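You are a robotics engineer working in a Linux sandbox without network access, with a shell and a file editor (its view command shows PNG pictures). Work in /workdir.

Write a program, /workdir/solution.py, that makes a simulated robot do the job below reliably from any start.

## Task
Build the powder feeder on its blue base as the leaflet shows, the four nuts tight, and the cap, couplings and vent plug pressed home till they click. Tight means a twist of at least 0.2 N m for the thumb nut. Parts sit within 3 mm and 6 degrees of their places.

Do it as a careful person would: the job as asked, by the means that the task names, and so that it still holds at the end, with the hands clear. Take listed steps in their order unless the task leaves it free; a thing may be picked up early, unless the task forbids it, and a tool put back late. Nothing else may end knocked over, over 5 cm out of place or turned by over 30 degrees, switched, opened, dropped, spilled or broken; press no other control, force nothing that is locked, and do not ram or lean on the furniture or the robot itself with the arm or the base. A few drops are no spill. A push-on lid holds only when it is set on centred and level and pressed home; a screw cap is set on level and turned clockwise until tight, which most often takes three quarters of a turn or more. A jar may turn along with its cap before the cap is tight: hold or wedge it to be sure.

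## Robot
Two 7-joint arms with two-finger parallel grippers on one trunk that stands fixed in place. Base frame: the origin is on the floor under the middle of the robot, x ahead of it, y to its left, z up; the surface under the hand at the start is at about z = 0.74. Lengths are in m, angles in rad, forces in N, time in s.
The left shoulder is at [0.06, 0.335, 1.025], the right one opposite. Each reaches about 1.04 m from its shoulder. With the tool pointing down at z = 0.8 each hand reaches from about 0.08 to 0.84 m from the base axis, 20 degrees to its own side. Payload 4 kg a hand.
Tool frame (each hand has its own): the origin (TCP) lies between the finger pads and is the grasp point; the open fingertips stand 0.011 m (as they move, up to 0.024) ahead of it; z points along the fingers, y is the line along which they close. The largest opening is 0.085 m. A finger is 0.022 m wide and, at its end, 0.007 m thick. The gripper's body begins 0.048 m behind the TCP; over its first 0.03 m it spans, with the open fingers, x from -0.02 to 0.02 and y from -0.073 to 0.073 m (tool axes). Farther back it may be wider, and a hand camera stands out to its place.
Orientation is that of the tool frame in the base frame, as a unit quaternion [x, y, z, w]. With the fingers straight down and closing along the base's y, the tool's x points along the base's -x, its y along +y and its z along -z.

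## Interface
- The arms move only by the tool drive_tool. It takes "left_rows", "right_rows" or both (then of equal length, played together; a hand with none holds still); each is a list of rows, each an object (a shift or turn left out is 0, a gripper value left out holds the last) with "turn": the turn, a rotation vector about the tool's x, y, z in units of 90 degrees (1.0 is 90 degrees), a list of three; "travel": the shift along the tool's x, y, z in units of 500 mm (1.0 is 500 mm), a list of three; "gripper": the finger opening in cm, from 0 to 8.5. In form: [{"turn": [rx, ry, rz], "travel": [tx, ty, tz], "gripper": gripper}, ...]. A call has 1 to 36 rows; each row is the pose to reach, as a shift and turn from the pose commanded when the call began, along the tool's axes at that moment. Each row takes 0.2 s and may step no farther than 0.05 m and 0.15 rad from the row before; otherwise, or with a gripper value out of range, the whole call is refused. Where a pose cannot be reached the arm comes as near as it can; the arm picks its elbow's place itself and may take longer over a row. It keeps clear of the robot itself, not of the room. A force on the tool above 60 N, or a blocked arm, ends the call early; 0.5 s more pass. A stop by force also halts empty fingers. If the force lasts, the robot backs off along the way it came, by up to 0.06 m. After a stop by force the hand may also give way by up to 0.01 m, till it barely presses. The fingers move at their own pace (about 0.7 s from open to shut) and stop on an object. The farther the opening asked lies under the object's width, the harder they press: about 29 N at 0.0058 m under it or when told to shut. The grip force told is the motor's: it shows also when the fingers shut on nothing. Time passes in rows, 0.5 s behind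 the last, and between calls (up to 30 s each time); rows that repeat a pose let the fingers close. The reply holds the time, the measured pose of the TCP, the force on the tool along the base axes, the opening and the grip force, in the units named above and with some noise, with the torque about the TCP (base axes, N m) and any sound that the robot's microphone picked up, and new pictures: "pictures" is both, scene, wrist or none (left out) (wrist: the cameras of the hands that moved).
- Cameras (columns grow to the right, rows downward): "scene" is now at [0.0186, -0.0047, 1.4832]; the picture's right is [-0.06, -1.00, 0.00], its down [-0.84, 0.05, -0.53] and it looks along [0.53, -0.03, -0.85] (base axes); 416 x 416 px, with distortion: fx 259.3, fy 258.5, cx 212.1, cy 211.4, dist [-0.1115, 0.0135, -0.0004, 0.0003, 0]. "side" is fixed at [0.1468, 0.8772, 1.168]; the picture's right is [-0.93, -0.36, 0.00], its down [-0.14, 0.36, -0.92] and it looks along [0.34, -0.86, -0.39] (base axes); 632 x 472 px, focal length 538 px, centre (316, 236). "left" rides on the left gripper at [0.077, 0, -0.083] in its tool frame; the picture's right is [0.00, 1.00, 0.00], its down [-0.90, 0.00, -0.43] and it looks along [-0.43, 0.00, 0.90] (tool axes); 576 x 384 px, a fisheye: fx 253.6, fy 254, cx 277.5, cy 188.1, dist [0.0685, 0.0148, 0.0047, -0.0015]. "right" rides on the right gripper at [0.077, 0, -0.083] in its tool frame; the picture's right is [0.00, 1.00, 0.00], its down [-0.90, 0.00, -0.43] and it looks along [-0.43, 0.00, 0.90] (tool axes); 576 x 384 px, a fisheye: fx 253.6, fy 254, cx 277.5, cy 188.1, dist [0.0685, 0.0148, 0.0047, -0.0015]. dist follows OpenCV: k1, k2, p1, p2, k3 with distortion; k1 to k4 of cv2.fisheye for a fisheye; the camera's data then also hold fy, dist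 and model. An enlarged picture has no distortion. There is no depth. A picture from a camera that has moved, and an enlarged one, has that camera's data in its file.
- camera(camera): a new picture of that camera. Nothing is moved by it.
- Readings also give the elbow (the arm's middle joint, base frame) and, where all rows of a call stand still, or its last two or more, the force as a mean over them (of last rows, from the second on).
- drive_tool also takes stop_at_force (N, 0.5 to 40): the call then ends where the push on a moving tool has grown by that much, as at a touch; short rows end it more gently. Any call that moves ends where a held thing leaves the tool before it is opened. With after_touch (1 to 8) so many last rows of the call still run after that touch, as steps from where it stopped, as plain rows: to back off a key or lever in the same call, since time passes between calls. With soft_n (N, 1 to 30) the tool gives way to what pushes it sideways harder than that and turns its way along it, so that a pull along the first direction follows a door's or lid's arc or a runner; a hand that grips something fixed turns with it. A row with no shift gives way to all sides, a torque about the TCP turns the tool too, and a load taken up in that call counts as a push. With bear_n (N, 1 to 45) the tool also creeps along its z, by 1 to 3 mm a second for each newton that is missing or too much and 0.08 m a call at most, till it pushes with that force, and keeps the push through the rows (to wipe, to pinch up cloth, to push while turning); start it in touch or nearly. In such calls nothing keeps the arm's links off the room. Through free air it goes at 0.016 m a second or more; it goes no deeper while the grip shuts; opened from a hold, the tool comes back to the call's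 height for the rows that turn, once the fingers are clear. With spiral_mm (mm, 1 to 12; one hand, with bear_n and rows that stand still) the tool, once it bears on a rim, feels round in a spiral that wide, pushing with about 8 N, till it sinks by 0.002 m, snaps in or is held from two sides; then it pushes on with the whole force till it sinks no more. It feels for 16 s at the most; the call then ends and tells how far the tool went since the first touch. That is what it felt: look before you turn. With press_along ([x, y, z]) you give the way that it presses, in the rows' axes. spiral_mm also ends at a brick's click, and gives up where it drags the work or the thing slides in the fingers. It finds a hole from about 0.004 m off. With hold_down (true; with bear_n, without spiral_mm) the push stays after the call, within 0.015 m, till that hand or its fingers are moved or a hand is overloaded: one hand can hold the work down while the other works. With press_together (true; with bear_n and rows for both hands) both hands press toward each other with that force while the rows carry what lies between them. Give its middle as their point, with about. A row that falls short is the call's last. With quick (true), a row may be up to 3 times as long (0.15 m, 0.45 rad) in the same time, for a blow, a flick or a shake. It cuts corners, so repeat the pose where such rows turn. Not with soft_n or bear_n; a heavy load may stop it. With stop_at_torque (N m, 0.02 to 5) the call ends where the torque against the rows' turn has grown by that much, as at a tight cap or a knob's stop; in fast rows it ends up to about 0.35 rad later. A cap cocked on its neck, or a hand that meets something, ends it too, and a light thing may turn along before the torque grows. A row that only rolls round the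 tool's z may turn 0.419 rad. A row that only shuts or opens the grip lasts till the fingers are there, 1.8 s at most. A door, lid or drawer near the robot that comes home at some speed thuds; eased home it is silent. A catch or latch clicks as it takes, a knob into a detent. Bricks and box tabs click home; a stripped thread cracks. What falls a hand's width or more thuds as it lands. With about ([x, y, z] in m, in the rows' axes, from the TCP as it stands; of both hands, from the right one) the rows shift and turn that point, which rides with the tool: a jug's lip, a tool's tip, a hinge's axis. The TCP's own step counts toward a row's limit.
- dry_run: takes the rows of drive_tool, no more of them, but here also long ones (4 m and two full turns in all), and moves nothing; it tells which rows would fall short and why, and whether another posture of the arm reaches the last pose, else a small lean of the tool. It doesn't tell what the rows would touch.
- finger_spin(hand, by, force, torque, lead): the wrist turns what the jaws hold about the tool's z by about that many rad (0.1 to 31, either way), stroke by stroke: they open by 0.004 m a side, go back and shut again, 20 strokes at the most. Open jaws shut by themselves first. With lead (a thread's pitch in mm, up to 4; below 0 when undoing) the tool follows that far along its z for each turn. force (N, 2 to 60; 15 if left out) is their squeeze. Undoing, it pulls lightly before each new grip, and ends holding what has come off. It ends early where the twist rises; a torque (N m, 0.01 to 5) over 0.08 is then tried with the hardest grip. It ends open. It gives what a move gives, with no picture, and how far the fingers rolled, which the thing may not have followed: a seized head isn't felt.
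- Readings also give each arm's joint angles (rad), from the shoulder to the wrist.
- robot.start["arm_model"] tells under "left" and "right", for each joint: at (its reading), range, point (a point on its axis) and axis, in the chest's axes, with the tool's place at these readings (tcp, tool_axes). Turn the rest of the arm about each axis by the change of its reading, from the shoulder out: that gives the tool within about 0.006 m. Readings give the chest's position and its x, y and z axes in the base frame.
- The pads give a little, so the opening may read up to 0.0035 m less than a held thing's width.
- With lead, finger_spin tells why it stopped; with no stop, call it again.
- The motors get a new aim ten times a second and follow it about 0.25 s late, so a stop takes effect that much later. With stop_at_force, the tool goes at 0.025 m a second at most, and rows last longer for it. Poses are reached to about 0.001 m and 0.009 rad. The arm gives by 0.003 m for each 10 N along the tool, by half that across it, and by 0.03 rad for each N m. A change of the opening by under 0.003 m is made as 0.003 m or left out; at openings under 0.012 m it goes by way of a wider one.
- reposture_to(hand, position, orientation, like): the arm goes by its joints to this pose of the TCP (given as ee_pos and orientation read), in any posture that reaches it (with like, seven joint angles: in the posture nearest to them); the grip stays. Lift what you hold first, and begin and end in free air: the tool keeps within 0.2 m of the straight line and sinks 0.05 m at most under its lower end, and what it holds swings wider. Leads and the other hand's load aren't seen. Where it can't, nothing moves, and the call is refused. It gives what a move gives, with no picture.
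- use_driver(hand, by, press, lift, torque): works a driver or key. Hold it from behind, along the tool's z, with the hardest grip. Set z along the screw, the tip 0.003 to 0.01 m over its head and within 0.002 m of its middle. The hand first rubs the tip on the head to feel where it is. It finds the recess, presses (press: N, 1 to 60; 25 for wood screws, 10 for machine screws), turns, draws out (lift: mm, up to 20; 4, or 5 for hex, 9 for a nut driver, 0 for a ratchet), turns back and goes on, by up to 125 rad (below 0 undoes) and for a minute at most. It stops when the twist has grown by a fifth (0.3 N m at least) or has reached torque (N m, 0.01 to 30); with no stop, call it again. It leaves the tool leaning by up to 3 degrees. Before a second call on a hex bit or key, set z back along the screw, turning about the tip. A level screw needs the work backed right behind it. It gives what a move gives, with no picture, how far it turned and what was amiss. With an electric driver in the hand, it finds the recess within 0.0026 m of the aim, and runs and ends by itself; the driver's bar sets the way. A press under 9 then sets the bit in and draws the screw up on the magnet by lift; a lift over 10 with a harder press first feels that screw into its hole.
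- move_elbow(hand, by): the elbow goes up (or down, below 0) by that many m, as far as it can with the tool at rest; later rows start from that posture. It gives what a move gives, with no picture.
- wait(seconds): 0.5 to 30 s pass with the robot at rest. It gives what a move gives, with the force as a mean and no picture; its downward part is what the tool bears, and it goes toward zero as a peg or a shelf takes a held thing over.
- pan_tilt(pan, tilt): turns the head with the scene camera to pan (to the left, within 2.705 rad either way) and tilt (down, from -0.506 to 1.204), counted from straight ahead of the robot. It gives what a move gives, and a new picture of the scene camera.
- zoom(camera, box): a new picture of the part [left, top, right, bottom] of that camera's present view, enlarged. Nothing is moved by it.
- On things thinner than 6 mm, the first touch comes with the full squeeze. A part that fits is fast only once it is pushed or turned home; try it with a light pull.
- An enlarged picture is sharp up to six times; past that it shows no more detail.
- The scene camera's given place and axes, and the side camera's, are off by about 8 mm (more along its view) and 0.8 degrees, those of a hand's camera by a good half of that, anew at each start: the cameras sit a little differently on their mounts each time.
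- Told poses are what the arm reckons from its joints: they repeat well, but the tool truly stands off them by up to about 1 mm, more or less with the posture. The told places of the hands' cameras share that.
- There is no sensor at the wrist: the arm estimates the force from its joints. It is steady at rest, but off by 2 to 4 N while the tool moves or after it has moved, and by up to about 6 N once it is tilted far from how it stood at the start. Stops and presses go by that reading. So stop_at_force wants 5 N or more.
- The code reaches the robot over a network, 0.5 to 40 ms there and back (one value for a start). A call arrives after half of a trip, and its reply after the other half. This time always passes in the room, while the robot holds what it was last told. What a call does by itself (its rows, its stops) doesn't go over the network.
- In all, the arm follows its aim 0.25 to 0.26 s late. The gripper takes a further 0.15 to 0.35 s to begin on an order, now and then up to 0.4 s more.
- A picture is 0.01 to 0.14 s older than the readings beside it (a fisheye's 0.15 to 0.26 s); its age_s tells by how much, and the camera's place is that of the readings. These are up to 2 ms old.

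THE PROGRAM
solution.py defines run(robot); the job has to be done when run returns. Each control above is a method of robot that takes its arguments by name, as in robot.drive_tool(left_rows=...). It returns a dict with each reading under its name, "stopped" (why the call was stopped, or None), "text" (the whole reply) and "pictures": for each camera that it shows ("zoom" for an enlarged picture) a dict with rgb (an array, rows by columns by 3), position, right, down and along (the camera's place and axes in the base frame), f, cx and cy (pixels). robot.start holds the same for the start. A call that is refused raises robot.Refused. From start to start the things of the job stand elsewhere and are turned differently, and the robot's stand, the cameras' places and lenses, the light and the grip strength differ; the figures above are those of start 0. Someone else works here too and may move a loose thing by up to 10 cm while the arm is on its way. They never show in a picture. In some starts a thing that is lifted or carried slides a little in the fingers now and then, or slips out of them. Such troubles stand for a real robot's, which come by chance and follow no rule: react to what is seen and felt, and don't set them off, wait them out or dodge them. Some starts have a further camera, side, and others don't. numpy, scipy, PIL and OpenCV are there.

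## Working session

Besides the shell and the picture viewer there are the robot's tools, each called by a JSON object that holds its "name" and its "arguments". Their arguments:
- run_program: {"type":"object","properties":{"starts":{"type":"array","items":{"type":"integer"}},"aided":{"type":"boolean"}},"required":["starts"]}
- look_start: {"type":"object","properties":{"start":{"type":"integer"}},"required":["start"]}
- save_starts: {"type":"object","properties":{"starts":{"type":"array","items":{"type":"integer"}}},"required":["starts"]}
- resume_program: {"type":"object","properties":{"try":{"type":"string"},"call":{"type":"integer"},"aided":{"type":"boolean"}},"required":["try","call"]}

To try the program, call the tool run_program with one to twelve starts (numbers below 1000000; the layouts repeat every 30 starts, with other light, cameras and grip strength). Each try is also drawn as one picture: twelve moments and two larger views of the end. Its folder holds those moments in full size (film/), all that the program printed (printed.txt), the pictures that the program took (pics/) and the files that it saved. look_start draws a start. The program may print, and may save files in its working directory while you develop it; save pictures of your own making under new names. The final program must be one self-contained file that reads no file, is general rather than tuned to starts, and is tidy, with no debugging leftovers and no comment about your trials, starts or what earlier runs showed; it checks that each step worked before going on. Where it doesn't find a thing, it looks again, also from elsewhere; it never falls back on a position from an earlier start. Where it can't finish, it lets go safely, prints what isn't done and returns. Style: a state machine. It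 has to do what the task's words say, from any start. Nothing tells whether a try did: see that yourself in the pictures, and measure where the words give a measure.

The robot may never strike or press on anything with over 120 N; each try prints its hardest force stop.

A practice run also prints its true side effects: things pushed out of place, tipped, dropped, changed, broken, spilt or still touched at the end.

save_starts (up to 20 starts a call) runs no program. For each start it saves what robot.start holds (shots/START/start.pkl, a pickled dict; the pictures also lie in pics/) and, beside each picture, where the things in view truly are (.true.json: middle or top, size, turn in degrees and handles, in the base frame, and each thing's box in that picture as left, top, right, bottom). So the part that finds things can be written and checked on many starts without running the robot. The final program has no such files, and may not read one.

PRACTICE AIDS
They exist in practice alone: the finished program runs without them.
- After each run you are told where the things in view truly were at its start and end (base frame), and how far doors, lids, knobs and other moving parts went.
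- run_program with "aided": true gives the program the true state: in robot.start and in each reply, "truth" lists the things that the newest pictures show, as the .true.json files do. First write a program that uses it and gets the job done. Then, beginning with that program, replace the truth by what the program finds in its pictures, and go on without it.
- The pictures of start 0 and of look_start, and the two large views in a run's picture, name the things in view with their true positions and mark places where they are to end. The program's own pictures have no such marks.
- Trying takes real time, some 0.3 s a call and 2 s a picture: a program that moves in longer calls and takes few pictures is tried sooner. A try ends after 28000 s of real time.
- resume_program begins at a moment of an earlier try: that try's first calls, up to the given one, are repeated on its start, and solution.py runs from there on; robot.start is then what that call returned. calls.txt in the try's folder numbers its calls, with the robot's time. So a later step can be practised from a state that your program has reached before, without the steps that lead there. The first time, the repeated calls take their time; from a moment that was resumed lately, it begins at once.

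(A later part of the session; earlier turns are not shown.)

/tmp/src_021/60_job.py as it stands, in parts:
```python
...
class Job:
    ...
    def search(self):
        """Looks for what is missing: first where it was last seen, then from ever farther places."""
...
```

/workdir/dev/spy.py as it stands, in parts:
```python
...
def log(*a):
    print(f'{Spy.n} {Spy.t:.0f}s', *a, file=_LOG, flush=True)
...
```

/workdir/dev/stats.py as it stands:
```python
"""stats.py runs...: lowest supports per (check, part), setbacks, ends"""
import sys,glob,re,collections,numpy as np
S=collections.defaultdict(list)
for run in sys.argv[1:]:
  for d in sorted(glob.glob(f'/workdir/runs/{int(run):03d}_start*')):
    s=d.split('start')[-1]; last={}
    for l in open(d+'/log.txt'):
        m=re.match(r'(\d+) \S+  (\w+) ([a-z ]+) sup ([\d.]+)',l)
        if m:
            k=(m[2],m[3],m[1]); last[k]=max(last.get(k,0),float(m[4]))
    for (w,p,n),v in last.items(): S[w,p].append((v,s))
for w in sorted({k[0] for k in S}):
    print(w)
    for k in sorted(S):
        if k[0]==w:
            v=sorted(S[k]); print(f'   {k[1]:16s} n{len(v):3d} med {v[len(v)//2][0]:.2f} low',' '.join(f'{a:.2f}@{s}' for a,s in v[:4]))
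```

```bash
cd /workdir; cat dev/lg.sh; for s in 24 26 27 28 29 30 39 40 43 50 52 81; do echo "== $s"; grep -iE "leant|SETBACK|heard|END " runs/021_start$s/log.txt | cut -c1-150 | sed 's/  */ /g'; done | head -170
```

```text
#!/bin/bash
# lg.sh run start pattern nlines [width]: condensed log
grep -A$4 -m1 -- "$3" /workdir/runs/$(printf %03d $1)_start$2/log.txt | grep -v "${NOT:- truth }" | grep -vE "${ALL:+NOMATCH}"'^[0-9]+ [0-9]+s   drive . n[0-9]+ +(\{.stop_at_force.: 10.0\} )?\[[^]]*\] F \[[^]]*\] w[0-9.]+ g[0-9]+ j \[[^]]*\] $' | grep -vE '^[0-9]+ [0-9]+s [A-Z]+ ' | sed -e "s/{'stop_at_force': 10.0}/sf/; s/the force on the tool changed by as much as was asked.*/FORCE/; s/ j \[[^]]*\]//; s/{'hand'[^}]*orientation[^}]*}//; s/  */ /g" | cut -c1-${5:-190}
== 24
222 296s drive r n12 {'bear_n': 22, 'press_along': [-0.004, -0.006, 1.0]} [633.5 -29.9 830.7] F [-6.8 -4.8 21.5] w18.1 g40 j [ 0.4 1. -0.3 0.9 0
613 1511s !!! SETBACK INSERT black shoe the black shoe stays 3 mm above its seat
735 1678s drive r n12 {'bear_n': 22, 'press_along': [-0.004, -0.012, 1.0]} [588.5 -43.8 859. ] F [-6.2 -4.3 23. ] w15.5 g40 j [ 0.3 0.9 -0.4 1.2 
815 1796s drive r n12 {'bear_n': 22, 'press_along': [0.002, -0.003, 1.0]} [590.7 -9.7 858.2] F [-4.7 -5.1 21.4] w16.0 g40 j [ 0.5 0.9 -0.1 1.1 0
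1031 2092s drive r n12 {'bear_n': 22, 'press_along': [-0.174, 0.001, 0.985]} [663.4 -32.6 986.3] F [-3. -2.5 22.5] w18.1 g40 j [ 0.6 0.8 0.3 0.9
1037 2103s END cpu 165 rss 282
== 26
188 231s drive l n12 {'bear_n': 22, 'press_along': [0.008, 0.003, 1.0]} [647.3 123.5 827.8] F [-11.7 5.7 21.4] w17.6 g34 j [ 0.3 0.9 -0. 1.1 
632 1461s drive l n12 {'bear_n': 22, 'press_along': [-0.17, -0.004, 0.985]} [660.4 79.7 859.9] F [-6.2 5. 21.6] w15.6 g35 j [ 0.5 0.9 0.2 1.1 
657 1500s !!! SETBACK ALIGN green coupling the green coupling slipped out of the fingers
744 1639s drive l n12 {'bear_n': 22, 'press_along': [-0.006, 0.001, 1.0]} [627.9 80.9 857.6] F [-6.5 5.5 20.4] w15.9 g35 j [ 0.4 0.9 -0.1 1.1 0
763 1686s !!! SETBACK ALIGN vent plug the vent plug slipped out of the fingers
928 1909s drive l n16 [467.7 82.8 935.9] F [0.8 1.6 1.1] w0.0 g1 j [ 0.4 0.6 -0.4 1.5 0.4 1.3 0.7] heard: thud | stopped in row 9 (left hand)
929 1910s !!! SETBACK ALIGN lid the lid slipped out of the fingers
953 1967s repos r n0 {'hand': 'right', 'position': [0.427, -0.01, 1.051], 'like': [0.103, 0.654, -0.399, 1.25, -0.497, 1.562, 1.975], 'orientation':
954 1968s !!! SETBACK ALIGN lid the lid slipped out of the fingers
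1014 2043s drive l n12 {'bear_n': 22, 'press_along': [-0.008, -0.003, 1.0]} [649.5 153.8 984.3] F [-3.3 3.5 22.8] w18.0 g35 j [ 0.2 0.8 -0.3 0.9 
1020 2052s END cpu 182 rss 281
== 27
174 219s drive r n12 {'bear_n': 22, 'press_along': [0.002, 0.004, 1.0]} [509.3 71.6 830.2] F [-5.3 -3.1 21.4] w17.6 g36 j [ 0.6 0.9 -0.3 1.2 0.3
625 1531s drive l n12 {'bear_n': 22, 'press_along': [-0.008, -0.001, 1.0]} [488.5 113.8 858.2] F [-3. 3.8 21.3] w16.0 g36 j [ 0.3 0.6 -0.2 1.7 
682 1605s drive l n12 {'bear_n': 22, 'press_along': [-0.008, 0.003, 1.0]} [522.5 117. 858. ] F [-3.7 3.8 21.6] w15.5 g36 j [ 0. 0.8 -0.7 1.5 0
881 1854s drive r n12 {'bear_n': 22, 'press_along': [0.184, 0.005, 0.983]} [509.2 44.5 987.1] F [-2.3 -3. 22. ] w18.1 g36 j [0.8 0.8 0.2 0.9 0.1 1
887 1864s END cpu 126 rss 283
== 28
170 211s drive l n12 {'bear_n': 22, 'press_along': [-0.172, 0.001, 0.985]} [520.1 32.4 831.9] F [-5. 4.8 21.8] w17.7 g38 j [ 0.2 0.8 -0.4 1.5 
189 234s drive l n19 [624.5 149.4 962.4] F [1.2 1.4 1.5] w0.0 g28 j [ 0.2 0.8 -0.2 1. 0.1 1.4 0.4] heard: thud | stopped in row 7 (left hand)
190 235s !!! SETBACK ALIGN chamber ring the chamber ring slipped out of the fingers
698 1599s drive r n12 {'bear_n': 22, 'press_along': [0.005, 0.005, 1.0]} [539.7 -13.3 858.1] F [-6. -3.7 21.5] w16.1 g39 j [ 0.7 0.8 0.1 1.3 -0.
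779 1714s drive r n12 {'bear_n': 22, 'press_along': [0.0, 0.004, 1.0]} [506.1 -15.3 859.1] F [-5.5 -2.6 20.6] w16.1 g39 j [ 0.8 0.7 0.2 1.4 -0.2 
824 1769s !!! SETBACK ALIGN funnel the funnel slipped out of the fingers
1003 1990s drive r n12 {'bear_n': 22, 'press_along': [-0.005, -0.009, 1.0]} [519.5 60.1 984.1] F [-2.4 -1.6 21.2] w17.7 g39 j [ 0.7 0.8 -0. 0.9 
1010 2001s END cpu 170 rss 277
== 29
194 231s drive l n12 {'bear_n': 22, 'press_along': [0.005, 0.006, 1.0]} [494.1 103.9 829.2] F [-4.5 5. 21.6] w17.6 g35 j [-0.1 1. -1.1 1.6 0.9
670 1586s drive r n12 {'bear_n': 22, 'press_along': [0.005, 0.004, 1.0]} [460.8 135.5 856.7] F [-6. -6.1 21.7] w16.0 g35 j [ 0.9 0.9 -0. 1.1 -0.
752 1712s drive r n12 {'bear_n': 22, 'press_along': [0.013, 0.007, 1.0]} [491.2 149.6 857.6] F [-5.6 -4. 21.3] w16.0 g35 j [ 0.9 1. 0.2 0.9 -0.
976 2030s drive r n12 {'bear_n': 22, 'press_along': [-0.004, -0.0, 1.0]} [509.3 74. 984.4] F [-1.3 -2.1 22.4] w17.6 g36 j [ 0.8 0.8 0.2 0.9 -0.
982 2040s END cpu 184 rss 286
== 30
128 171s drive l n22 [339.9 386.1 936.7] F [ 2.3 0.6 -1.6] w0.0 g22 j [-0.1 0.3 0.2 1.9 -0.1 1.2 -0.1] heard: thud | stopped in row 5 (left ha
129 172s !!! SETBACK ALIGN disc the disc slipped out of the fingers
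158 209s !!! SETBACK ALIGN disc the disc slipped out of the fingers
228 290s drive l n12 {'bear_n': 22, 'press_along': [0.179, -0.002, 0.984]} [ 401.9 -103.2 831.9] F [-1.6 5.5 20.6] w18.0 g35 j [ 0.6 1.1 -0.9 1.
655 1536s !!! SETBACK PICK yellow coupling the yellow coupling slipped out of the fingers
688 1570s drive r n12 {'bear_n': 22, 'press_along': [-0.009, 0.005, 1.0]} [ 421.2 -142.8 859. ] F [-9.4 -3.4 21.3] w15.6 g35 j [ 0.6 0.5 0.2 1.9
769 1703s drive r n12 {'bear_n': 22, 'press_along': [0.176, 0.0, 0.984]} [ 390. -145.8 860.3] F [-7.7 -3.2 22.5] w16.1 g35 j [ 0.7 0.5 0.3 1.9 
898 1867s drive r n16 [ 394.8 -267.6 967.5] F [-3.6 -1.8 -1.3] w26.4 g1 j [0.3 0.3 0.1 1.8 0. 1.2 0.3] heard: thud | stopped in row 12 (right han
899 1869s !!! SETBACK ALIGN sieve the sieve slipped out of the fingers
990 1980s drive r n12 {'bear_n': 22, 'press_along': [-0.0, -0.0, 1.0]} [400.3 -69. 985. ] F [-4.9 -5.3 22.6] w18.0 g34 j [ 0.1 0.5 -0.9 1.6 0.4 
997 1990s END cpu 136 rss 281
== 39
188 233s drive l n12 {'bear_n': 22, 'press_along': [0.171, -0.0, 0.985]} [385.5 91.7 830.2] F [-3.7 1.6 21.4] w17.6 g36 j [ 0.4 0.7 -0.4 1.8 0.
268 338s !!! SETBACK PICK nut the fingers did not close on the nut
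272 343s !!! SETBACK INSPECT nut the nut is not where it was
668 1516s drive l n12 {'bear_n': 22, 'press_along': [-0.01, 0.003, 1.0]} [427.3 113.5 857.7] F [-3.5 3.9 22.8] w16.0 g37 j [-0.1 0.8 -1.1 1.8 0.
729 1601s drive r n12 {'bear_n': 22, 'press_along': [-0.006, 0.011, 1.0]} [430.6 80.2 858.2] F [-2.8 -7.6 21.1] w16.0 g37 j [ 0.5 0.9 -0.7 1.4 0
923 1839s drive r n12 {'bear_n': 22, 'press_along': [0.006, -0.006, 1.0]} [357.6 92.6 985.1] F [-0.1 -5.2 22.1] w18.0 g36 j [ 0.7 0.6 -0.4 1.3 0
929 1849s END cpu 130 rss 280
== 40
188 228s drive l n12 {'bear_n': 22, 'press_along': [0.173, -0.002, 0.985]} [612.6 58.2 831.9] F [-7. 2.8 21.4] w17.6 g41 j [ 0.4 1. -0.2 0.9 
671 1560s drive r n12 {'bear_n': 22, 'press_along': [-0.005, -0.006, 1.0]} [566.1 45.5 859.5] F [-9.6 -2.1 21.3] w15.8 g40 j [ 0.5 0.9 -0.3 1. 
754 1690s drive r n12 {'bear_n': 22, 'press_along': [0.002, -0.003, 1.0]} [567.2 78.7 858.3] F [-7.4 -4.4 22. ] w15.8 g41 j [ 0.6 1. -0.1 0.9 0
948 1940s drive r n12 {'bear_n': 22, 'press_along': [-0.167, 0.002, 0.986]} [638. 57.9 986. ] F [-7.4 -3.6 21.1] w17.6 g41 j [ 0.7 0.9 0.2 0.7 
954 1950s END cpu 161 rss 280
== 43
108 151s drive l n15 [422.7 253.6 878.3] F [0.5 0.1 0.5] w3.6 g2 j [-0.5 0.8 -1.2 1.9 0.8 1.2 -0.3] heard: thud | stopped in row 9 (left hand):
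109 152s !!! SETBACK ALIGN glide ring the glide ring slipped out of the fingers
218 292s drive r n12 [ 571.5 -161.6 881.2] F [ 0.4 -0.2 -0.7] w0.0 g23 j [ 0.2 0.7 -0.3 1.4 0.2 1.1 0.3] heard: thud | stopped in row 9 (righ
219 294s !!! SETBACK ALIGN cap the cap slipped out of the fingers
298 450s drive r n12 {'bear_n': 22, 'press_along': [0.003, -0.005, 1.0]} [522. 9.5 829.3] F [-6. -5.2 20.9] w17.6 g32 j [ 0.3 0.9 -0.6 1.3 0.
770 1789s drive r n12 {'bear_n': 22, 'press_along': [-0.006, 0.007, 1.0]} [499.7 51. 860.6] F [-5.8 -7.1 21.7] w15.6 g32 j [ 0.7 0.8 -0.1 1.3 0
828 1866s drive r n12 {'bear_n': 22, 'press_along': [-0.006, 0.004, 1.0]} [533.1 56. 857.7] F [-8. -6.7 21.5] w16.0 g32 j [ 0.8 0.9 0.2 1.1 -0
878 1946s !!! SETBACK ALIGN funnel the funnel slipped out of the fingers
1056 2169s drive r n12 {'bear_n': 22, 'press_along': [-0.003, 0.003, 1.0]} [529.1 -19. 983.6] F [-5.3 -3.2 21.6] w18.0 g32 j [ 0.8 0.6 0.3 1.2 -
1062 2179s END cpu 239 rss 282
== 50
170 211s drive l n12 {'bear_n': 22, 'press_along': [-0.001, -0.006, 1.0]} [462.6 146. 829.4] F [-5.6 3.4 21.6] w17.6 g42 j [ 0.3 0.6 -0.2 1.8 0
239 288s !!! SETBACK VERIFY cover the cover does not sit in its place
663 1562s drive r n12 {'bear_n': 22, 'press_along': [-0.006, -0.001, 1.0]} [421.6 124.3 858.5] F [-4.5 -6. 20.8] w15.8 g42 j [ 0.9 0.8 -0. 1.3 -
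729 1660s drive r n12 {'bear_n': 22, 'press_along': [-0.006, 0.0, 1.0]} [417.3 157.7 857.5] F [-5.1 -5.6 21.9] w15.5 g41 j [ 0.6 1. -0.8 1.1 0.7
956 1978s drive l n12 {'bear_n': 22, 'press_along': [-0.167, 0.005, 0.986]} [492.7 150.4 987.6] F [-1.3 2.5 21.7] w18.0 g42 j [-0.1 0.4 -0.7 1.7 
962 1987s END cpu 171 rss 275
== 52
204 268s drive r n12 {'bear_n': 22, 'press_along': [-0.421, 0.002, 0.907]} [630.4 142.1 830.3] F [-10.1 -5. 21.9] w18.0 g29 j [ 0.4 1. -0.3 1.
667 1550s drive l n12 {'bear_n': 22, 'press_along': [-0.171, 0.002, 0.985]} [586.3 133.1 859.2] F [-5.5 3.4 22.6] w16.0 g29 j [ 0. 0.8 -0.4 1.5 
750 1687s drive r n12 {'bear_n': 22, 'press_along': [-0.313, -0.002, 0.95]} [586.1 160.4 859.2] F [-7.7 -6.5 21.1] w16.0 g29 j [ 0.4 1.1 -0.8 1. 
970 1995s drive l n12 {'bear_n': 22, 'press_along': [-0.169, 0.001, 0.986]} [660. 150.1 985.5] F [-2.8 0.3 21.2] w17.7 g29 j [-0.1 0.8 -0.8 1.1 
976 2004s END cpu 156 rss 284
== 81
94 124s drive l n21 [716.7 420.8 930.7] F [-0.5 1.3 0.1] w8.8 g2 j [-0.4 1.1 -0.9 0.6 0.8 1.6 -0.1] heard: thud | stopped in row 6 (left hand
95 126s !!! SETBACK ALIGN glide ring the glide ring slipped out of the fingers
195 236s drive l n12 {'bear_n': 22, 'press_along': [-0.01, 0.003, 1.0]} [636.1 8.1 829.2] F [-6.4 7.2 22.2] w17.7 g34 j [ 0.2 1.2 -0.9 0.8 0.8
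657 1526s drive r n12 {'bear_n': 22, 'press_along': [-0.007, -0.005, 1.0]} [591.9 -6.5 858.5] F [-10.6 -5.2 21.8] w15.6 g34 j [ 0.4 0.9 -0.3 1.
714 1598s drive r n12 {'bear_n': 22, 'press_along': [-0.01, -0.003, 1.0]} [593.6 28.4 859.1] F [-10.2 -4.2 22.3] w15.6 g34 j [ 0.6 0.9 -0. 0.9
932 1878s drive r n12 {'bear_n': 22, 'press_along': [-0.173, 0.003, 0.985]} [666.1 7.2 986.8] F [-7. -0.6 21.1] w17.7 g34 j [ 0.5 0.9 0. 0.7 
938 1888s END cpu 137 rss 277
```

View /workdir/runs/021_start26/film.png

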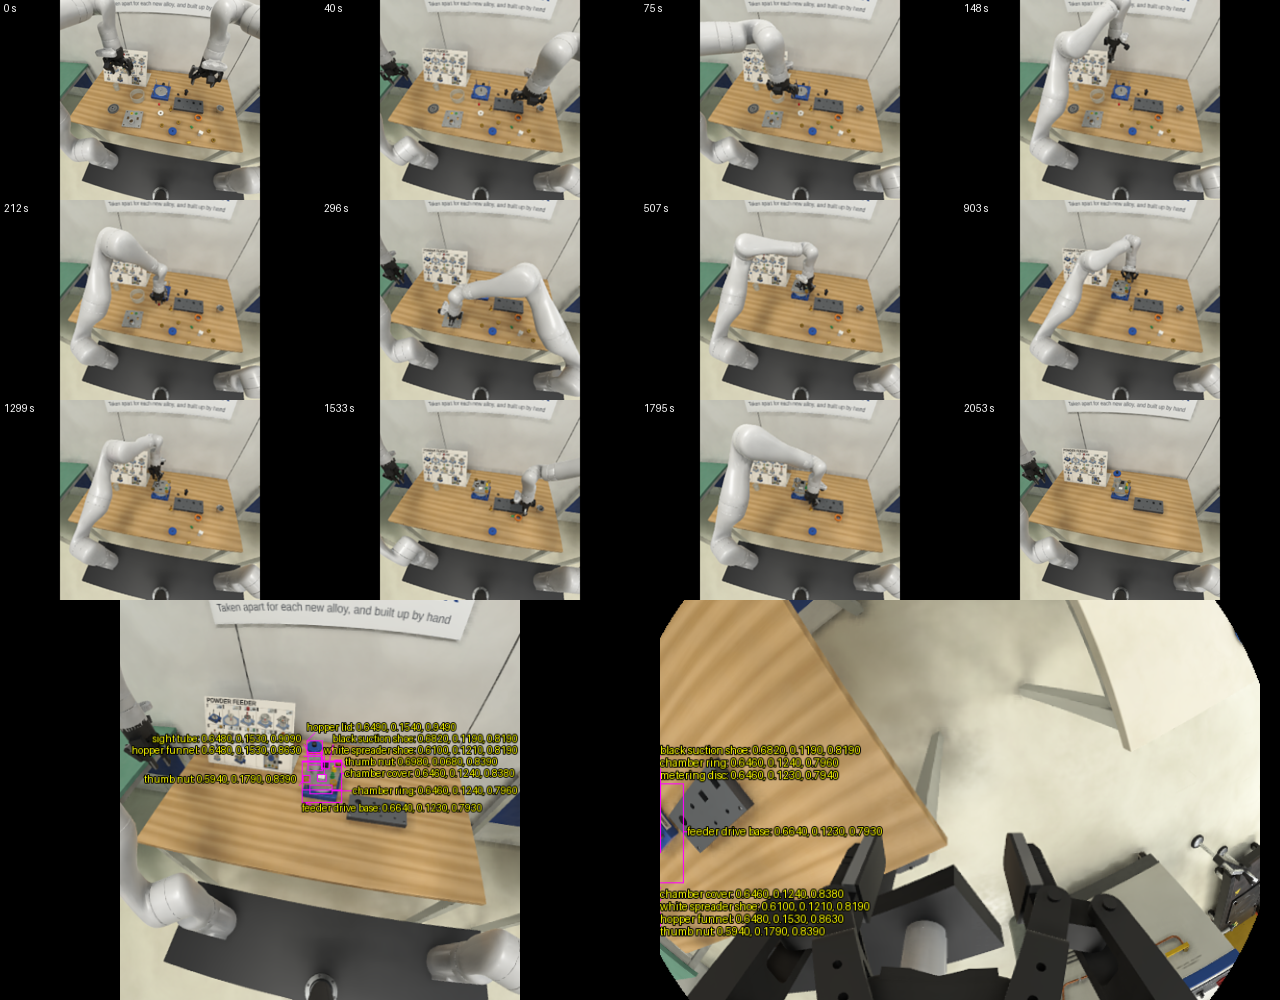

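```bash
cd /workdir; grep -n -B28 -A22 "SETBACK INSERT black" runs/021_start24/log.txt | grep -v " truth " | sed -e "s/{'stop_at_force': 10.0}/sf/; s/the force on the tool changed by as much as was asked.*/FORCE/; s/ j \[[^]]*\]//; s/  */ /g" | cut -c1-200; echo; grep -n -B34 -A30 "SETBACK VERIFY cover" runs/021_start50/log.txt | sed -e "s/{'stop_at_force': 10.0}/sf/; s/the force on the tool changed by as much as was asked.*/FORCE/; s/ j \[[^]]*\]//; s/  */ /g" | cut -c1-200
```

```text
698-595 1474s load [0.35 0.31 0.18] [ 0.12 -0.01 0.03]
700-596 1475s drive r n3 [ 842.4 -167.3 843.4] F [ 0.8 -0.3 -1. ] w22.1 g40 
701-596 1475s ALIGN black shoe cpu 87 swivel -6 2
703-597 1480s drive r n19 [519.6 -58.3 868.1] F [-0.1 0.4 -1.5] w22.1 g40 
704-600 1480s align cover sup 0.80 [633.73 -29.09 821.3 ] z-axis[0. 0.] yaw -93.4 eye 180 pts 1047
706-601 1484s drive r n10 [620. -64.6 914.9] F [1.1 0.6 0.4] w22.1 g40 
707-603 1485s measure_load black shoe sup 0.81 [626.65 -65.14 846.87] z-axis[ 1.04 -0.04] yaw 86.5 eye 184 pts 162
708-603 1485s load [ 0.55 0.12 -1.59] [ 0.02 -0.82 0.08]
709-605 1485s confirm cover sup 0.79 [633.64 -29.08 821.45] z-axis[0. 0.] yaw -93.4 eye 212 pts 734
710-605 1485s INSERT black shoe cpu 89 swivel -6 -9
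712-606 1486s drive r n3 sf [619.9 -63.6 906. ] F [ 0.8 -0.3 -0.3] w22.1 g40 
714-607 1487s drive r n1 sf [620. -63.7 902.9] F [ 0.5 -0.4 -0.3] w22.1 g39 
716-608 1488s drive r n1 sf [619.6 -63.6 901.3] F [ 1.4 0.7 -1.8] w22.1 g40 
718-609 1492s drive r n15 sf [620.1 -63.9 860.8] F [ 0.1 -0.1 3.9] w22.1 g40 
719-609 1492s sink left 2.6 xy [ 0.54 -0.22] rot [ 0.12 -0.28 -0.01]
720-611 1493s measure_load black shoe sup 0.77 [627.84 -64.92 792.91] z-axis[ 0.11 -0.05] yaw 86.6 eye 184 pts 145
721-611 1493s load [-0. 0.02 -0. ] [ 0. -0.03 -0.04]
722-612 1494s drive r n2 sf [620. -63.9 860.8] F [-1.5 -1. 9.7] w22.1 g40 
723-612 1494s sink left 2.6 xy [ 0.47 -0.23] rot [ 0.1 -0.06 0.07]
725-613 1511s drive r n12 {'bear_n': 12, 'press_along': [-0.435, -0.001, 0.9], 'spiral_mm': 3} [617.5 -65.4 861.3] F [ 0.2 -0.3 7.6] w22.1 g40 the right tool went since the first touch: [-0.0023, -0.0
726:613 1511s !!! SETBACK INSERT black shoe the black shoe stays 3 mm above its seat
727-613 1511s RECOVER black shoe cpu 89 swivel -6 -13
729-614 1512s drive r n5 [615.9 -65.7 908.6] F [ 1.1 0.5 -0.2] w22.1 g40 
730-614 1512s CHOOSE black shoe cpu 89 swivel -6 -11
731-614 1512s >> black shoe r PARK c3.4 hc0.2 w22 | d671 t26 s0.23 room 25 | d611 t26 s0.02 room 18
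732-614 1512s ALIGN black shoe cpu 90 swivel -6 -11
734-615 1518s drive r n24 [529.4 133.4 824.7] F [ 0.1 -1.1 -1. ] w22.1 g40 
735-617 1519s load [-0.25 -0.03 -0.02] [-0. -0.22 -0.13]
736-617 1519s INSERT black shoe cpu 90 swivel -6 29
738-618 1521s drive r n3 sf [529.8 132.9 817. ] F [ 0.1 -0.1 -0.8] w22.1 g40 
740-619 1521s drive r n1 sf [528.9 133.1 814.2] F [-0.1 0.8 -1.5] w22.1 g40 
742-620 1522s drive r n1 sf [529.4 133. 812.2] F [ 0.1 0.3 -0.5] w22.1 g40 
744-621 1523s drive r n3 sf [529.2 133.1 808.9] F [ 0.1 -0.3 2.9] w22.1 g40 
745-621 1523s sink left 1.3 xy [-0.34 0.03] rot [-0.11 0.51 -0.22]
746-621 1523s RELEASE black shoe cpu 90 swivel -6 29
747-622 1524s drive r n1 [529.7 132.4 806. ] F [ 0.4 -0.8 -1.2] w35.7 g0 
748-623 1526s drive r n3 [529.6 132.4 838.2] F [ 0.1 -0.2 -1.4] w35.7 g0 

230-214 261s drive l n4 sf [396.7 387.3 800.1] F [1.3 1. 3. ] w54.0 g0 
231-215 263s drive l n8 sf [397. 387.5 776.3] F [ 2.7 -1.1 1.4] w54.0 g0 
232-215 263s sink left -0.5 xy [ 0.43 -0.07] rot [-0.17 0.19 0.19]
233-216 264s drive l n1 [397.1 387.7 776.5] F [ 2.2 -0.3 3.8] w40.0 g41 
234-218 265s load [-0.67 0.07 -0.12] [ 0.12 -0.22 -0.14]
235-219 266s truth chamber cover [ 384. 415. 791. -164. 0.]
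236-219 266s drive l n3 [397.3 387.6 811.8] F [ 3.1 -0.1 -5. ] w40.0 g42 
237-219 266s ALIGN cover cpu 62 swivel 3 36
238-220 270s truth chamber cover [437. 98. 939. -83. 1.]
239-220 270s drive l n15 [466.7 106.2 959.5] F [ 2.9 0.7 -3.9] w40.0 g42 
240-223 271s align base sup 0.69 [462.1 144.92 739.36] z-axis[0. 0.] yaw -82.3 eye 268 pts 392
241-224 273s truth chamber cover [462. 146. 876. -83. 0.]
242-224 273s drive l n4 [491. 154.5 896.7] F [ 0.9 -0.3 -4.6] w40.0 g42 
243-226 274s measure_load cover sup 0.80 [461.93 145.93 860.3 ] z-axis[-0.06 -0.16] yaw -82.4 eye 129 pts 717
244-226 274s load [ 0.03 -0.04 -0.02] [-0.02 -0.06 -0.01]
245-228 274s confirm base sup 0.32 [462.11 144.97 739.02] z-axis[0. 0.] yaw -82.1 eye 226 pts 328
246-228 274s confirm base sup 0.56 [462.18 146.51 737.6 ] z-axis[0. 0.] yaw -82.1 eye 226 pts 345
247-228 274s INSERT cover cpu 64 swivel -2 36
248-229 277s truth chamber cover [462. 146. 867. -82. 0.]
249-229 277s drive l n3 sf [491.8 155. 887.7] F [ 1. -1.6 -5.6] w40.0 g42 
250-230 278s truth chamber cover [461. 147. 865. -82. 0.]
251-230 278s drive l n1 sf [490.4 155.7 885.2] F [ 2. 1.4 -4.1] w40.0 g42 
252-231 278s truth chamber cover [462. 147. 862. -82. 0.]
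253-231 278s drive l n1 sf [491.3 155.3 883. ] F [ 0.8 -1.1 -3.8] w40.0 g42 
254-232 281s truth chamber cover [463. 146. 838. -83. 0.]
255-232 281s drive l n10 sf [491.9 155.1 858.7] F [ 0.6 -1.7 5.3] w40.0 g42 
256-232 281s sink left 2.5 xy [ 0.78 -0.32] rot [ 0.13 0.03 -0.01]
257-232 281s RELEASE cover cpu 64 swivel -1 36
258-233 283s drive l n1 [491.7 155.2 858.8] F [1.3 0.1 0.2] w54.4 g0 
259-234 284s drive l n3 [491.3 155.2 888.8] F [-0.3 -0.9 -0.3] w54.4 g0 
260-234 284s VERIFY cover cpu 64 swivel -2 36
261-236 285s verify cover sup 0.85 [462.82 146.36 822.04] z-axis[-0.09 0.02] yaw -82.4 eye 149 pts 826
262-237 287s drive l n4 [465.9 106.2 949.4] F [ 0.5 -1.1 -0.6] w54.4 g0 
263-239 288s verify cover sup 0.84 [462.77 146.29 822.06] z-axis[-0.14 0.06] yaw -82.4 eye 149 pts 1571
264:239 288s !!! SETBACK VERIFY cover the cover does not sit in its place
265-239 288s RECOVER cover cpu 65 swivel -2 36
266-240 290s drive l n3 [465.6 107.1 979. ] F [ 1.8 -1.8 0. ] w54.4 g0 
267-240 290s CHOOSE cover cpu 65 swivel -2 36
268-240 290s >> cover l SET c0.0 hc0.0 w40 | d491 t-0 s0.00 room 25 | d490 t-0 s0.00 room 25
269-240 290s INSPECT cover cpu 65 swivel -2 36
270-241 295s drive l n23 [455.7 209.4 937.6] F [ 2.1 -0.7 -0.8] w54.4 g0 
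271-242 296s drive l n2 [454.2 218.9 933.9] F [ 1. -1.6 -0.6] w54.4 g0 
272-245 297s inspect cover sup 0.92 [462.63 146.27 822.1 ] z-axis[-0.14 0.06] yaw -82.4 eye 181 pts 745
273-245 297s PICK cover cpu 65 swivel 11 36
274-246 299s drive l n5 [492.4 149.9 890.7] F [ 0.5 -0.6 0.2] w54.4 g0 
275-249 300s confirm cover sup 0.79 [462.63 146.25 822.06] z-axis[-0.14 0.06] yaw -82.4 eye 158 pts 1831
276-250 302s drive l n4 sf [492.3 149.9 879.4] F [ 1.7 -1.7 0.8] w54.4 g0 
277-251 304s drive l n7 sf [492.3 150.4 858.7] F [ 2.6 -0.5 0.3] w54.4 g0 
278-251 304s sink left 0.0 xy [-0.02 0.17] rot [-0.02 0.32 -0.12]
279-252 305s drive l n1 [492.1 150.4 858.6] F [2.6 0. 0. ] w40.0 g42 
280-254 306s load [-0.27 0.14 -0.03] [-0.03 -0.34 0.25]
281-255 307s truth chamber cover [462. 147. 873. -83. 0.]
282-255 307s drive l n3 [491.9 151.1 893.4] F [ 1.2 -0.4 -7.2] w40.0 g42 
283-255 307s ALIGN cover cpu 66 swivel 14 36
284-256 309s truth chamber cover [423. 215. 920. -82. 0.]
285-256 309s drive l n5 [453.3 219.2 940.5] F [ 2.2 -1.4 -5.1] w40.0 g42 
286-259 310s align base sup 0.80 [462.17 145.91 739.68] z-axis[0. 0.] yaw -82.6 eye 270 pts 662
287-260 312s truth chamber cover [463. 146. 877. -83. 1.]
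288-260 312s drive l n5 [492.5 149.1 897.3] F [ 1.2 -0.6 -3. ] w40.0 g42 
289-262 313s measure_load cover sup 0.82 [462.69 145.61 860.83] z-axis[-0.12 0.62] yaw -82.9 eye 132 pts 819
290-262 313s load [ 0.04 -0.02 0.03] [-0.03 0.27 0.03]
291-264 313s confirm base sup 0.62 [462.17 145.92 739.74] z-axis[0. 0.] yaw -82.6 eye 241 pts 179
292-264 313s INSERT cover cpu 68 swivel 14 36
293-265 315s truth chamber cover [462. 146. 870. -83. 0.]
294-265 315s drive l n3 sf [492.1 150. 890.2] F [ 1.6 -0.2 -5.1] w40.0 g42 
```

```bash
cd /workdir; for s in 24 26 27 28 29 30 39 40 43 50 52 81; do echo "== $s: $(grep -E ' spin ' runs/021_start$s/log.txt | sed -E "s/.*'by': (-?[0-9]+)[^}]*\}.*(rolled[^0-9-]*)(-?[0-9.]+).*/\3/" | cut -c1-8 | tr '\n' ' ')"; done; grep -E ' spin ' runs/021_start24/log.txt | tail -3 | cut -c1-600; python dev/stats.py 21 | cut -c1-200
```

```text
== 24: 
== 26: 
== 27: 
== 28: 
== 29: 
== 30: 
== 39: 
== 40: 
== 43: 
== 50: 
== 52: 
== 81: 
align
   base             n 64 med 0.80 low 0.69@28 0.69@50 0.70@26 0.70@28
   cover            n172 med 0.84 low 0.72@28 0.73@29 0.73@40 0.73@81
   funnel           n 24 med 0.84 low 0.77@26 0.78@24 0.79@81 0.80@27
   lid              n 12 med 0.70 low 0.67@29 0.67@40 0.68@26 0.69@24
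   rack             n 37 med 0.88 low 0.82@27 0.82@50 0.84@24 0.84@52
   sieve            n 12 med 0.86 low 0.81@26 0.82@40 0.83@24 0.83@81
   sight tube       n 12 med 0.89 low 0.77@43 0.84@30 0.84@39 0.84@52
confirm
   base             n 61 med 0.75 low 0.56@50 0.58@30 0.61@40 0.61@81
   black shoe       n 13 med 0.77 low 0.68@29 0.73@24 0.73@26 0.75@40
   cap              n 15 med 0.97 low 0.53@43 0.92@43 0.93@39 0.95@40
   chamber ring     n 13 med 0.64 low 0.53@24 0.59@43 0.62@26 0.62@28
   cover            n182 med 0.81 low 0.53@24 0.53@43 0.61@29 0.65@52
   disc             n 14 med 0.88 low 0.72@27 0.81@24 0.83@26 0.84@29
   funnel           n 38 med 0.71 low 0.54@81 0.61@29 0.63@40 0.64@24
   glide ring       n 14 med 0.86 low 0.52@43 0.64@43 0.74@26 0.75@81
   green coupling   n 33 med 0.94 low 0.88@26 0.89@28 0.89@52 0.90@26
   lid              n 26 med 0.74 low 0.63@29 0.64@24 0.64@40 0.65@52
   nut              n 53 med 0.82 low 0.63@43 0.66@30 0.66@43 0.71@39
   rack             n 36 med 0.86 low 0.54@24 0.69@24 0.75@26 0.77@28
   sieve            n 26 med 0.81 low 0.53@43 0.60@26 0.61@28 0.66@24
   sight tube       n 24 med 0.69 low 0.53@29 0.56@40 0.58@24 0.58@27
   stirrer          n 12 med 0.86 low 0.78@43 0.79@26 0.81@24 0.83@28
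   vent plug        n 30 med 0.92 low 0.85@24 0.85@29 0.86@40 0.89@50
   white shoe       n 12 med 0.81 low 0.79@27 0.79@39 0.79@52 0.81@24
   yellow coupling  n 30 med 0.94 low 0.89@27 0.89@30 0.89@50 0.89@81
inspect
   black shoe       n 13 med 0.99 low 0.64@81 0.70@26 0.72@43 0.76@24
   cap              n 15 med 0.99 low 0.93@43 0.97@28 0.97@43 0.98@26
   chamber ring     n 13 med 0.76 low 0.72@30 0.74@26 0.74@28 0.76@24
   cover            n 13 med 0.88 low 0.87@26 0.87@27 0.87@28 0.88@24
   disc             n 14 med 0.96 low 0.85@26 0.88@24 0.94@27 0.94@39
   funnel           n 14 med 0.71 low 0.61@29 0.63@40 0.67@24 0.69@50
   glide ring       n 14 med 0.93 low 0.78@24 0.82@39 0.83@26 0.87@43
   green coupling   n 33 med 0.92 low 0.84@24 0.84@26 0.84@28 0.84@29
   lid              n 14 med 0.69 low 0.65@26 0.65@40 0.67@39 0.68@29
   nut              n 54 med 0.88 low 0.03@39 0.80@29 0.81@29 0.81@52
   sieve            n 14 med 0.89 low 0.82@26 0.83@81 0.85@40 0.87@24
   sight tube       n 12 med 0.89 low 0.75@24 0.79@39 0.82@81 0.84@26
   stirrer          n 12 med 0.96 low 0.90@26 0.91@24 0.93@29 0.94@27
   vent plug        n 30 med 0.91 low 0.83@24 0.85@26 0.85@40 0.86@29
   white shoe       n 12 med 0.88 low 0.73@43 0.74@39 0.79@28 0.83@40
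   yellow coupling  n 30 med 0.92 low 0.84@28 0.84@29 0.84@30 0.84@39
measure_load
   black shoe       n 15 med 0.77 low 0.62@26 0.63@40 0.69@50 0.73@52
   cap              n 12 med 0.91 low 0.72@26 0.83@24 0.86@27 0.86@30
   chamber ring     n 13 med 0.54 low 0.43@43 0.48@81 0.52@24 0.52@26
   cover            n 15 med 0.82 low 0.73@29 0.79@26 0.79@28 0.80@50
   disc             n 13 med 0.91 low 0.82@24 0.86@26 0.88@27 0.90@81
   funnel           n 14 med 0.73 low 0.64@24 0.67@52 0.69@29 0.69@40
   glide ring       n 12 med 0.83 low 0.78@24 0.79@26 0.82@30 0.82@39
   green coupling   n 12 med 0.86 low 0.79@40 0.80@29 0.82@28 0.83@39
   lid              n 12 med 0.75 low 0.71@40 0.72@29 0.73@30 0.74@24
   nut              n 48 med 0.80 low 0.72@39 0.76@29 0.77@24 0.77@26
   sieve            n 12 med 0.85 low 0.71@81 0.81@43 0.82@24 0.82@26
   sight tube       n 12 med 0.71 low 0.63@24 0.64@27 0.69@26 0.69@28
   stirrer          n 12 med 0.77 low 0.69@29 0.69@81 0.72@27 0.74@52
   vent plug        n 12 med 0.84 low 0.67@26 0.76@24 0.81@40 0.82@27
   white shoe       n 12 med 0.72 low 0.62@50 0.65@52 0.66@81 0.68@24
   yellow coupling  n 12 med 0.86 low 0.78@29 0.81@28 0.83@52 0.84@27
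measure_nut
   cover            n312 med 0.83 low 0.62@29 0.64@28 0.66@50 0.68@29
   nut              n312 med 0.79 low 0.56@30 0.68@43 0.69@30 0.70@28
verify
   black shoe       n 13 med 0.84 low 0.77@81 0.80@40 0.80@81 0.81@26
   cap              n 12 med 0.96 low 0.93@43 0.94@26 0.94@27 0.94@29
   chamber ring     n 12 med 0.65 low 0.55@43 0.56@26 0.62@24 0.62@30
   cover            n 14 med 0.84 low 0.80@29 0.82@28 0.82@30 0.82@39
   disc             n 12 med 0.94 low 0.83@24 0.89@26 0.91@43 0.92@27
   funnel           n 12 med 0.73 low 0.67@43 0.69@52 0.70@24 0.71@27
   glide ring       n 12 med 0.91 low 0.79@24 0.87@81 0.88@39 0.89@26
   green coupling   n 12 med 0.95 low 0.91@40 0.93@29 0.93@43 0.94@24
   lid              n 12 med 0.75 low 0.71@29 0.72@40 0.73@24 0.73@26
   sieve            n 12 med 0.86 low 0.83@24 0.84@26 0.85@27 0.85@43
   sight tube       n 12 med 0.84 low 0.73@24 0.83@27 0.83@43 0.83@81
   stirrer          n 12 med 0.88 low 0.80@24 0.81@29 0.82@26 0.88@27
   vent plug        n 12 med 0.92 low 0.82@24 0.85@40 0.88@29 0.89@28
   white shoe       n 12 med 0.82 low 0.73@29 0.74@24 0.74@27 0.78@39
   yellow coupling  n 12 med 0.95 low 0.54@26 0.92@40 0.93@43 0.94@28
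```

```bash
cd /workdir; grep -iE 'finge|spin' runs/021_start24/log.txt | tail -3 | cut -c1-700; cat dev/spy.py
```

```text
547 1398s   finge l n0 {'hand': 'left', 'by': 20.0, 'lead': 1.25, 'force': 15, 'torque': 0.35} [691.1  21.5 858.7] F [ 0.1 -3.5  2.7] w40.7 g0 j [ 0.4  1.2 -0.2  0.4  0.2  1.5  1. ] fingers rolled: 0.192 | strokes: 2 | stopped: the twist at the wrist rose to the torque asked for
564 1431s   finge r n0 {'hand': 'right', 'by': 20.0, 'lead': 1.25, 'force': 15, 'torque': 0.35} [686.2 -85.6 859.5] F [ 0.5 -0.1 -0.7] w40.7 g0 j [ 0.4  1.  -0.1  0.7  0.1  1.4  0.2] fingers rolled: 0.367 | strokes: 2 | stopped: the twist at the wrist rose to the torque asked for
580 1457s   finge r n0 {'hand': 'right', 'by': 20.0, 'lead': 1.25, 'force': 15, 'torque': 0.35} [583.1  27.5 860.2] F [ 1.1 -1.8 -0.3] w40.7 g0 j [ 0.6  0.9 -0.   1.   0.   1.2 -0.2] fingers rolled: 0.017 | strokes: 2 | stopped: the twist at the wrist rose to the torque asked for
import pickle, time, sys, os
np.set_printoptions(precision=2, suppress=True, linewidth=200)
_LOG = open('log.txt', 'w')
class Spy:
    "logs every call"
    n = 0; t = 0.0; truth = {}
    def __init__(s, robot):
        s.robot = robot; s.start = robot.start; s.Refused = robot.Refused
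        if 'left' not in s.start.get('pictures', {}):
            s.start = {**pickle.load(open('/workdir/shots/0/start.pkl','rb')), **{k: v for k, v in robot.wait(seconds=0.5).items() if k != 'pictures'}}
    def __getattr__(s, name):
        f = getattr(s.robot, name)
        def call(**kw):
            r = f(**kw); Spy.n += 1; Spy.t = r.get('time', Spy.t)
            for th in r.get('truth') or []:
                c = np.r_[1000*np.array(th['centre']), th.get('yaw', 0), th.get('tilt', 0)]; old = Spy.truth.setdefault(th['name'], [])
                if not any(np.abs(c-o).max() < 1.5 for o in old[-4 if 'nut' in th['name'] else -1:]):
                    if old and Spy.t > 100: log('   truth', th['name'], c)
                    old.append(c)
            if name in ('zoom', 'camera'): return r
            h = 'left' if 'left_rows' in kw or kw.get('hand') == 'left' else 'right' if 'right_rows' in kw or kw.get('hand') == 'right' else None
            opts = {k: (v if not isinstance(v, list) else np.round(v, 3).tolist()) for k, v in kw.items() if not k.endswith('_rows')}
            if name == 'dry_run':
                log('  dry', h, r['text'][:300].replace('\n', ' | ')); return r
            known = ('time', 'left_', 'right_', 'chest', 'head pan', 'left joints', 'right joints')
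            extra = ' | '.join(l for l in r['text'].split('\n') if l and not l.startswith(known))
            if h:
                log(f"  {name[:5]} {h[0]} n{len(kw.get(h+'_rows', []))}", opts or '', 1000*np.array(r[h+'_ee_pos']), 'F', np.array(r[h+'_wrist_force']),
                    'w%.1f g%.0f' % (1000*r[h+'_grip_width'], r[h+'_grasp_force']), 'j', np.array(r[h+'_joint angles']).round(1), extra)
            elif extra: log('  ', name, extra)
            return r
        return call
def log(*a):
    print(f'{Spy.n} {Spy.t:.0f}s', *a, file=_LOG, flush=True)
def show(pose):
    r = rotvec(pose)/DEG
    return f'{place(pose)} z-axis{pose[:2,2]/DEG} yaw {heading(pose)/DEG:.1f}'
def draw(view, things, others=(), name=None):
    im = view.rgb.copy()
    for m, p in things:
        o = Outline(view, m, p, [t for t in things if t[1] is not p]+list(others))
        if not len(o): continue
        off, w = o.offsets(3)
        for u, a, b in zip(o.uv, off, w):
            cv2.circle(im, (int(u[0]), int(u[1])), 1, (0, 255, 0) if b > 0.2 and abs(a) < 1.5 else (255, 0, 255), -1)
    if name: cv2.imwrite(f'd_{Spy.n:04d}_{name}.jpg', im[..., ::-1])
    return im
```

```bash
cd /workdir; cat > dev/nuts.py <<'E'
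import re,sys,glob
for d in sorted(glob.glob(f'/workdir/runs/{int(sys.argv[1]):03d}_start*'),key=lambda d:int(d.split('start')[1])):
    out=[]
    for l in open(d+'/log.txt'):
        if ' >> nut' in l and ('SCREW' in l or 'RUN_DOWN' in l): out.append('|')
        if ' finge ' in l:
            r=float(re.search(r'rolled: (-?[\d.]+)',l).group(1)); out.append(f'{r:.1f}'+('T' if 'torque asked' in l else '' if 'stopped' not in l else '?'))
    print(d.split('start')[1].rjust(3),' '.join(out))
E
python dev/nuts.py 21; grep -h "finge " runs/021_start*/log.txt | grep -o "stopped.*" | sort | uniq -c
```

```text
 24 | 15.7 12.6 3.4 | 16.1 12.6 10.1T | 15.4 12.6 8.7T | 14.7 12.6 10.1T | 5.6T | 0.6T | 0.2T | 0.4T | 0.0T
 26 | 15.7 15.7 | 15.5 15.7 7.4T | 15.2 15.7 5.9T | 15.7 12.6 8.8T | 4.9T | 0.7T | 0.4T | 0.1T | 0.4T
 27 | 15.7 12.6 3.4 | 16.2 15.7 6.9T | 16.1 12.6 7.4T | 15.7 12.6 8.4T | 5.2T | 3.7T | 0.2T | 3.9T | 0.2T
 28 | 16.2 12.6 2.9 | 15.7 12.6 10.5T | 16.1 15.7 4.0? 0.0T | 16.1 12.6 8.7T | 5.6T | 0.5T | 0.4T | 0.0T | 1.0T
 29 | 15.9 12.6 3.2 | 15.4 12.6 11.5 0.2T | 16.1 12.6 7.8T | 15.2 12.9 9.0T | 4.6? 1.0T | 1.2T | 0.5T | 0.0T | 0.2T
 30 | 15.7 12.6 3.4 | 16.4 12.6 9.7T | 15.7 12.4 7.7T | 15.9 12.6 8.7T | 5.1T | 0.5T | 0.2T | 3.9T | 0.2T
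 39 | | | 15.9 15.7 | 16.2 12.6 10.1T | 15.9 12.6 8.8T | 16.4 15.7 5.6T | 5.8T | 0.4T | 0.5T | 0.0T | 0.0T
 40 | 15.9 12.6 3.2 | 15.4 12.6 10.5T | 15.9 12.6 7.6T | 14.8 12.6 10.1T | 5.8T | 0.8T | 0.2T | 0.3T | 0.3T
 43 | 15.7 12.6 3.4 | 16.2 12.6 10.1T | 16.1 15.7 5.4T | 15.9 12.6 9.0T | 5.1? 0.0T | 0.4T | 0.5T | 0.0T | 6.5T
 50 | 16.2 15.4 | 15.9 12.6 10.1T | 16.1 12.6 7.3T | 15.5 12.6 8.8T | 8.3T | 0.7T | 0.8T | 0.1T | 1.3T
 52 | 15.7 12.6 3.4 | 15.4 12.6 11.0T | 15.5 15.7 5.6T | 16.1 12.6 9.5T | 5.7T | 0.5T | 0.0T | 0.0T | 0.0T
 81 | 15.7 15.7 | 16.1 15.7 7.0T | 16.1 12.6 8.3T | 14.8 12.6 10.1T | 5.6T | 0.7T | 0.3T | 3.5T | 0.3T
      1 stopped: it turns too hard, or the strokes slip, at about 0.29 N m
      2 stopped: it turns too hard, or the strokes slip, at about 0.33 N m
     96 stopped: the twist at the wrist rose to the torque asked for
```

```bash
cd /workdir; ls runs/021_start24/ | grep -v "^d_" ; ls runs/021_start24/pics | head -50 | tr '\n' ' '; ls runs/021_start24/pics | wc -l; du -sh runs; df -h /workdir | tail -1
```

```text
calls.txt
film
film.png
log.txt
mounts.pkl
pics
printed.txt
solution.py
world.pkl
000_left.json 000_left.png 000_right.json 000_right.png 000_scene.json 000_scene.png 000_side.json 000_side.png 011_zoom.json 011_zoom.png 012_zoom.json 012_zoom.png 013_zoom.json 013_zoom.png 014_zoom.json 014_zoom.png 017_zoom.json 017_zoom.png 021_zoom.json 021_zoom.png 024_zoom.json 024_zoom.png 032_zoom.json 032_zoom.png 033_zoom.json 033_zoom.png 034_zoom.json 034_zoom.png 035_zoom.json 035_zoom.png 038_zoom.json 038_zoom.png 042_zoom.json 042_zoom.png 045_zoom.json 045_zoom.png 049_zoom.json 049_zoom.png 050_zoom.json 050_zoom.png 051_zoom.json 051_zoom.png 052_zoom.json 052_zoom.png 055_zoom.json 055_zoom.png 056_zoom.json 056_zoom.png 057_zoom.json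 057_zoom.png 676
5.1G	runs
/dev/vda        252G  6.7G   75G   9% /
```

```bash
cd /workdir; for s in 27 30 43 81; do echo "== $s"; grep -E "truth thumb|finge |>> nut" runs/021_start$s/log.txt | awk '/>> nut.*(SCREW|RUN)/{n++} n>=5' | sed -E "s/\{[^}]*\}//; s/ F \[.*rolled/ rolled/; s/\| stopped.*//; s/  */ /g" | cut -c1-110 | grep -v ">> nut"; done
```

```text
== 27
443 1235s truth thumb nut [ 559. 130. 840. -112. 0.]
443 1235s truth thumb nut [451. 120. 840. -12. 0.]
443 1235s finge l n0 [558.3 129.8 859.7] rolled: 5.166 | strokes: 4 
444 1236s truth thumb nut [460. 13. 839. -31. 0.]
458 1278s truth thumb nut [451. 120. 839. -67. 0.]
458 1278s finge l n0 [451.3 120.2 860. ] rolled: 3.7 | strokes: 4 
474 1303s finge l n0 [567.7 22.8 858.9] rolled: 0.192 | strokes: 2 
490 1342s finge l n0 [460.5 13.1 858.6] rolled: 3.875 | strokes: 4 
506 1367s truth thumb nut [ 559. 130. 839. -139. 0.]
506 1367s finge l n0 [558.7 130. 859.9] rolled: 0.192 | strokes: 2 
== 30
487 1278s truth thumb nut [ 350. -158. 840. 157. 0.]
487 1278s finge l n0 [ 350.5 -157.9 858.9] rolled: 5.061 | strokes: 4 
503 1307s finge l n0 [ 457.4 -150.3 858.9] rolled: 0.541 | strokes: 2 
518 1332s truth thumb nut [343. -50. 839. 44. 0.]
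518 1332s finge l n0 [342.7 -50.3 857.9] rolled: 0.192 | strokes: 2 
519 1333s truth thumb nut [ 451. -43. 839. -178. 0.]
534 1380s finge l n0 [450.9 -42.8 859.6] rolled: 3.91 | strokes: 5 
550 1404s truth thumb nut [ 350. -158. 839. 132. 0.]
550 1404s finge l n0 [ 349.8 -158.5 858. ] rolled: 0.192 | strokes: 2 
== 43
564 1443s truth thumb nut [ 567. 70. 840. -128. 0.]
564 1443s truth thumb nut [583. -37. 839. 99. 0.]
564 1443s finge r n0 [567.9 70.5 859.4] rolled: 5.079 | strokes: 4 
565 1444s truth thumb nut [ 476. -52. 839. -115. 0.]
569 1457s truth thumb nut [ 567. 70. 839. -141. 0.]
569 1457s finge r n0 [568.1 71. 858.7] rolled: 0.017 | strokes: 2 
585 1486s finge r n0 [461.5 55.1 858.9] rolled: 0.367 | strokes: 2 
601 1512s truth thumb nut [583. -37. 839. 78. 0.]
601 1512s finge r n0 [583.9 -35.3 859.4] rolled: 0.471 | strokes: 2 
616 1536s finge r n0 [477.3 -51.2 858.8] rolled: 0.017 | strokes: 2 
632 1601s truth thumb nut [ 567. 70. 839. -163. 0.]
632 1601s finge r n0 [567.5 70.4 858.6] rolled: 6.493 | strokes: 6 
== 81
469 1236s finge l n0 [583.7 64. 860.1] rolled: 5.62 | strokes: 4 
485 1265s truth thumb nut [580. -43. 839. -57. 0.]
485 1265s finge l n0 [579.4 -43.3 860. ] rolled: 0.733 | strokes: 2 
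486 1266s truth thumb nut [687. -48. 839. 48. 0.]
501 1290s truth thumb nut [692. 60. 839. 51. 0.]
501 1290s finge l n0 [692.3 59.4 859.8] rolled: 0.297 | strokes: 2 
519 1339s finge r n0 [687.4 -48.5 860. ] rolled: 3.508 | strokes: 4 
535 1364s finge r n0 [584.7 64.6 858.9] rolled: 0.297 | strokes: 2 
```

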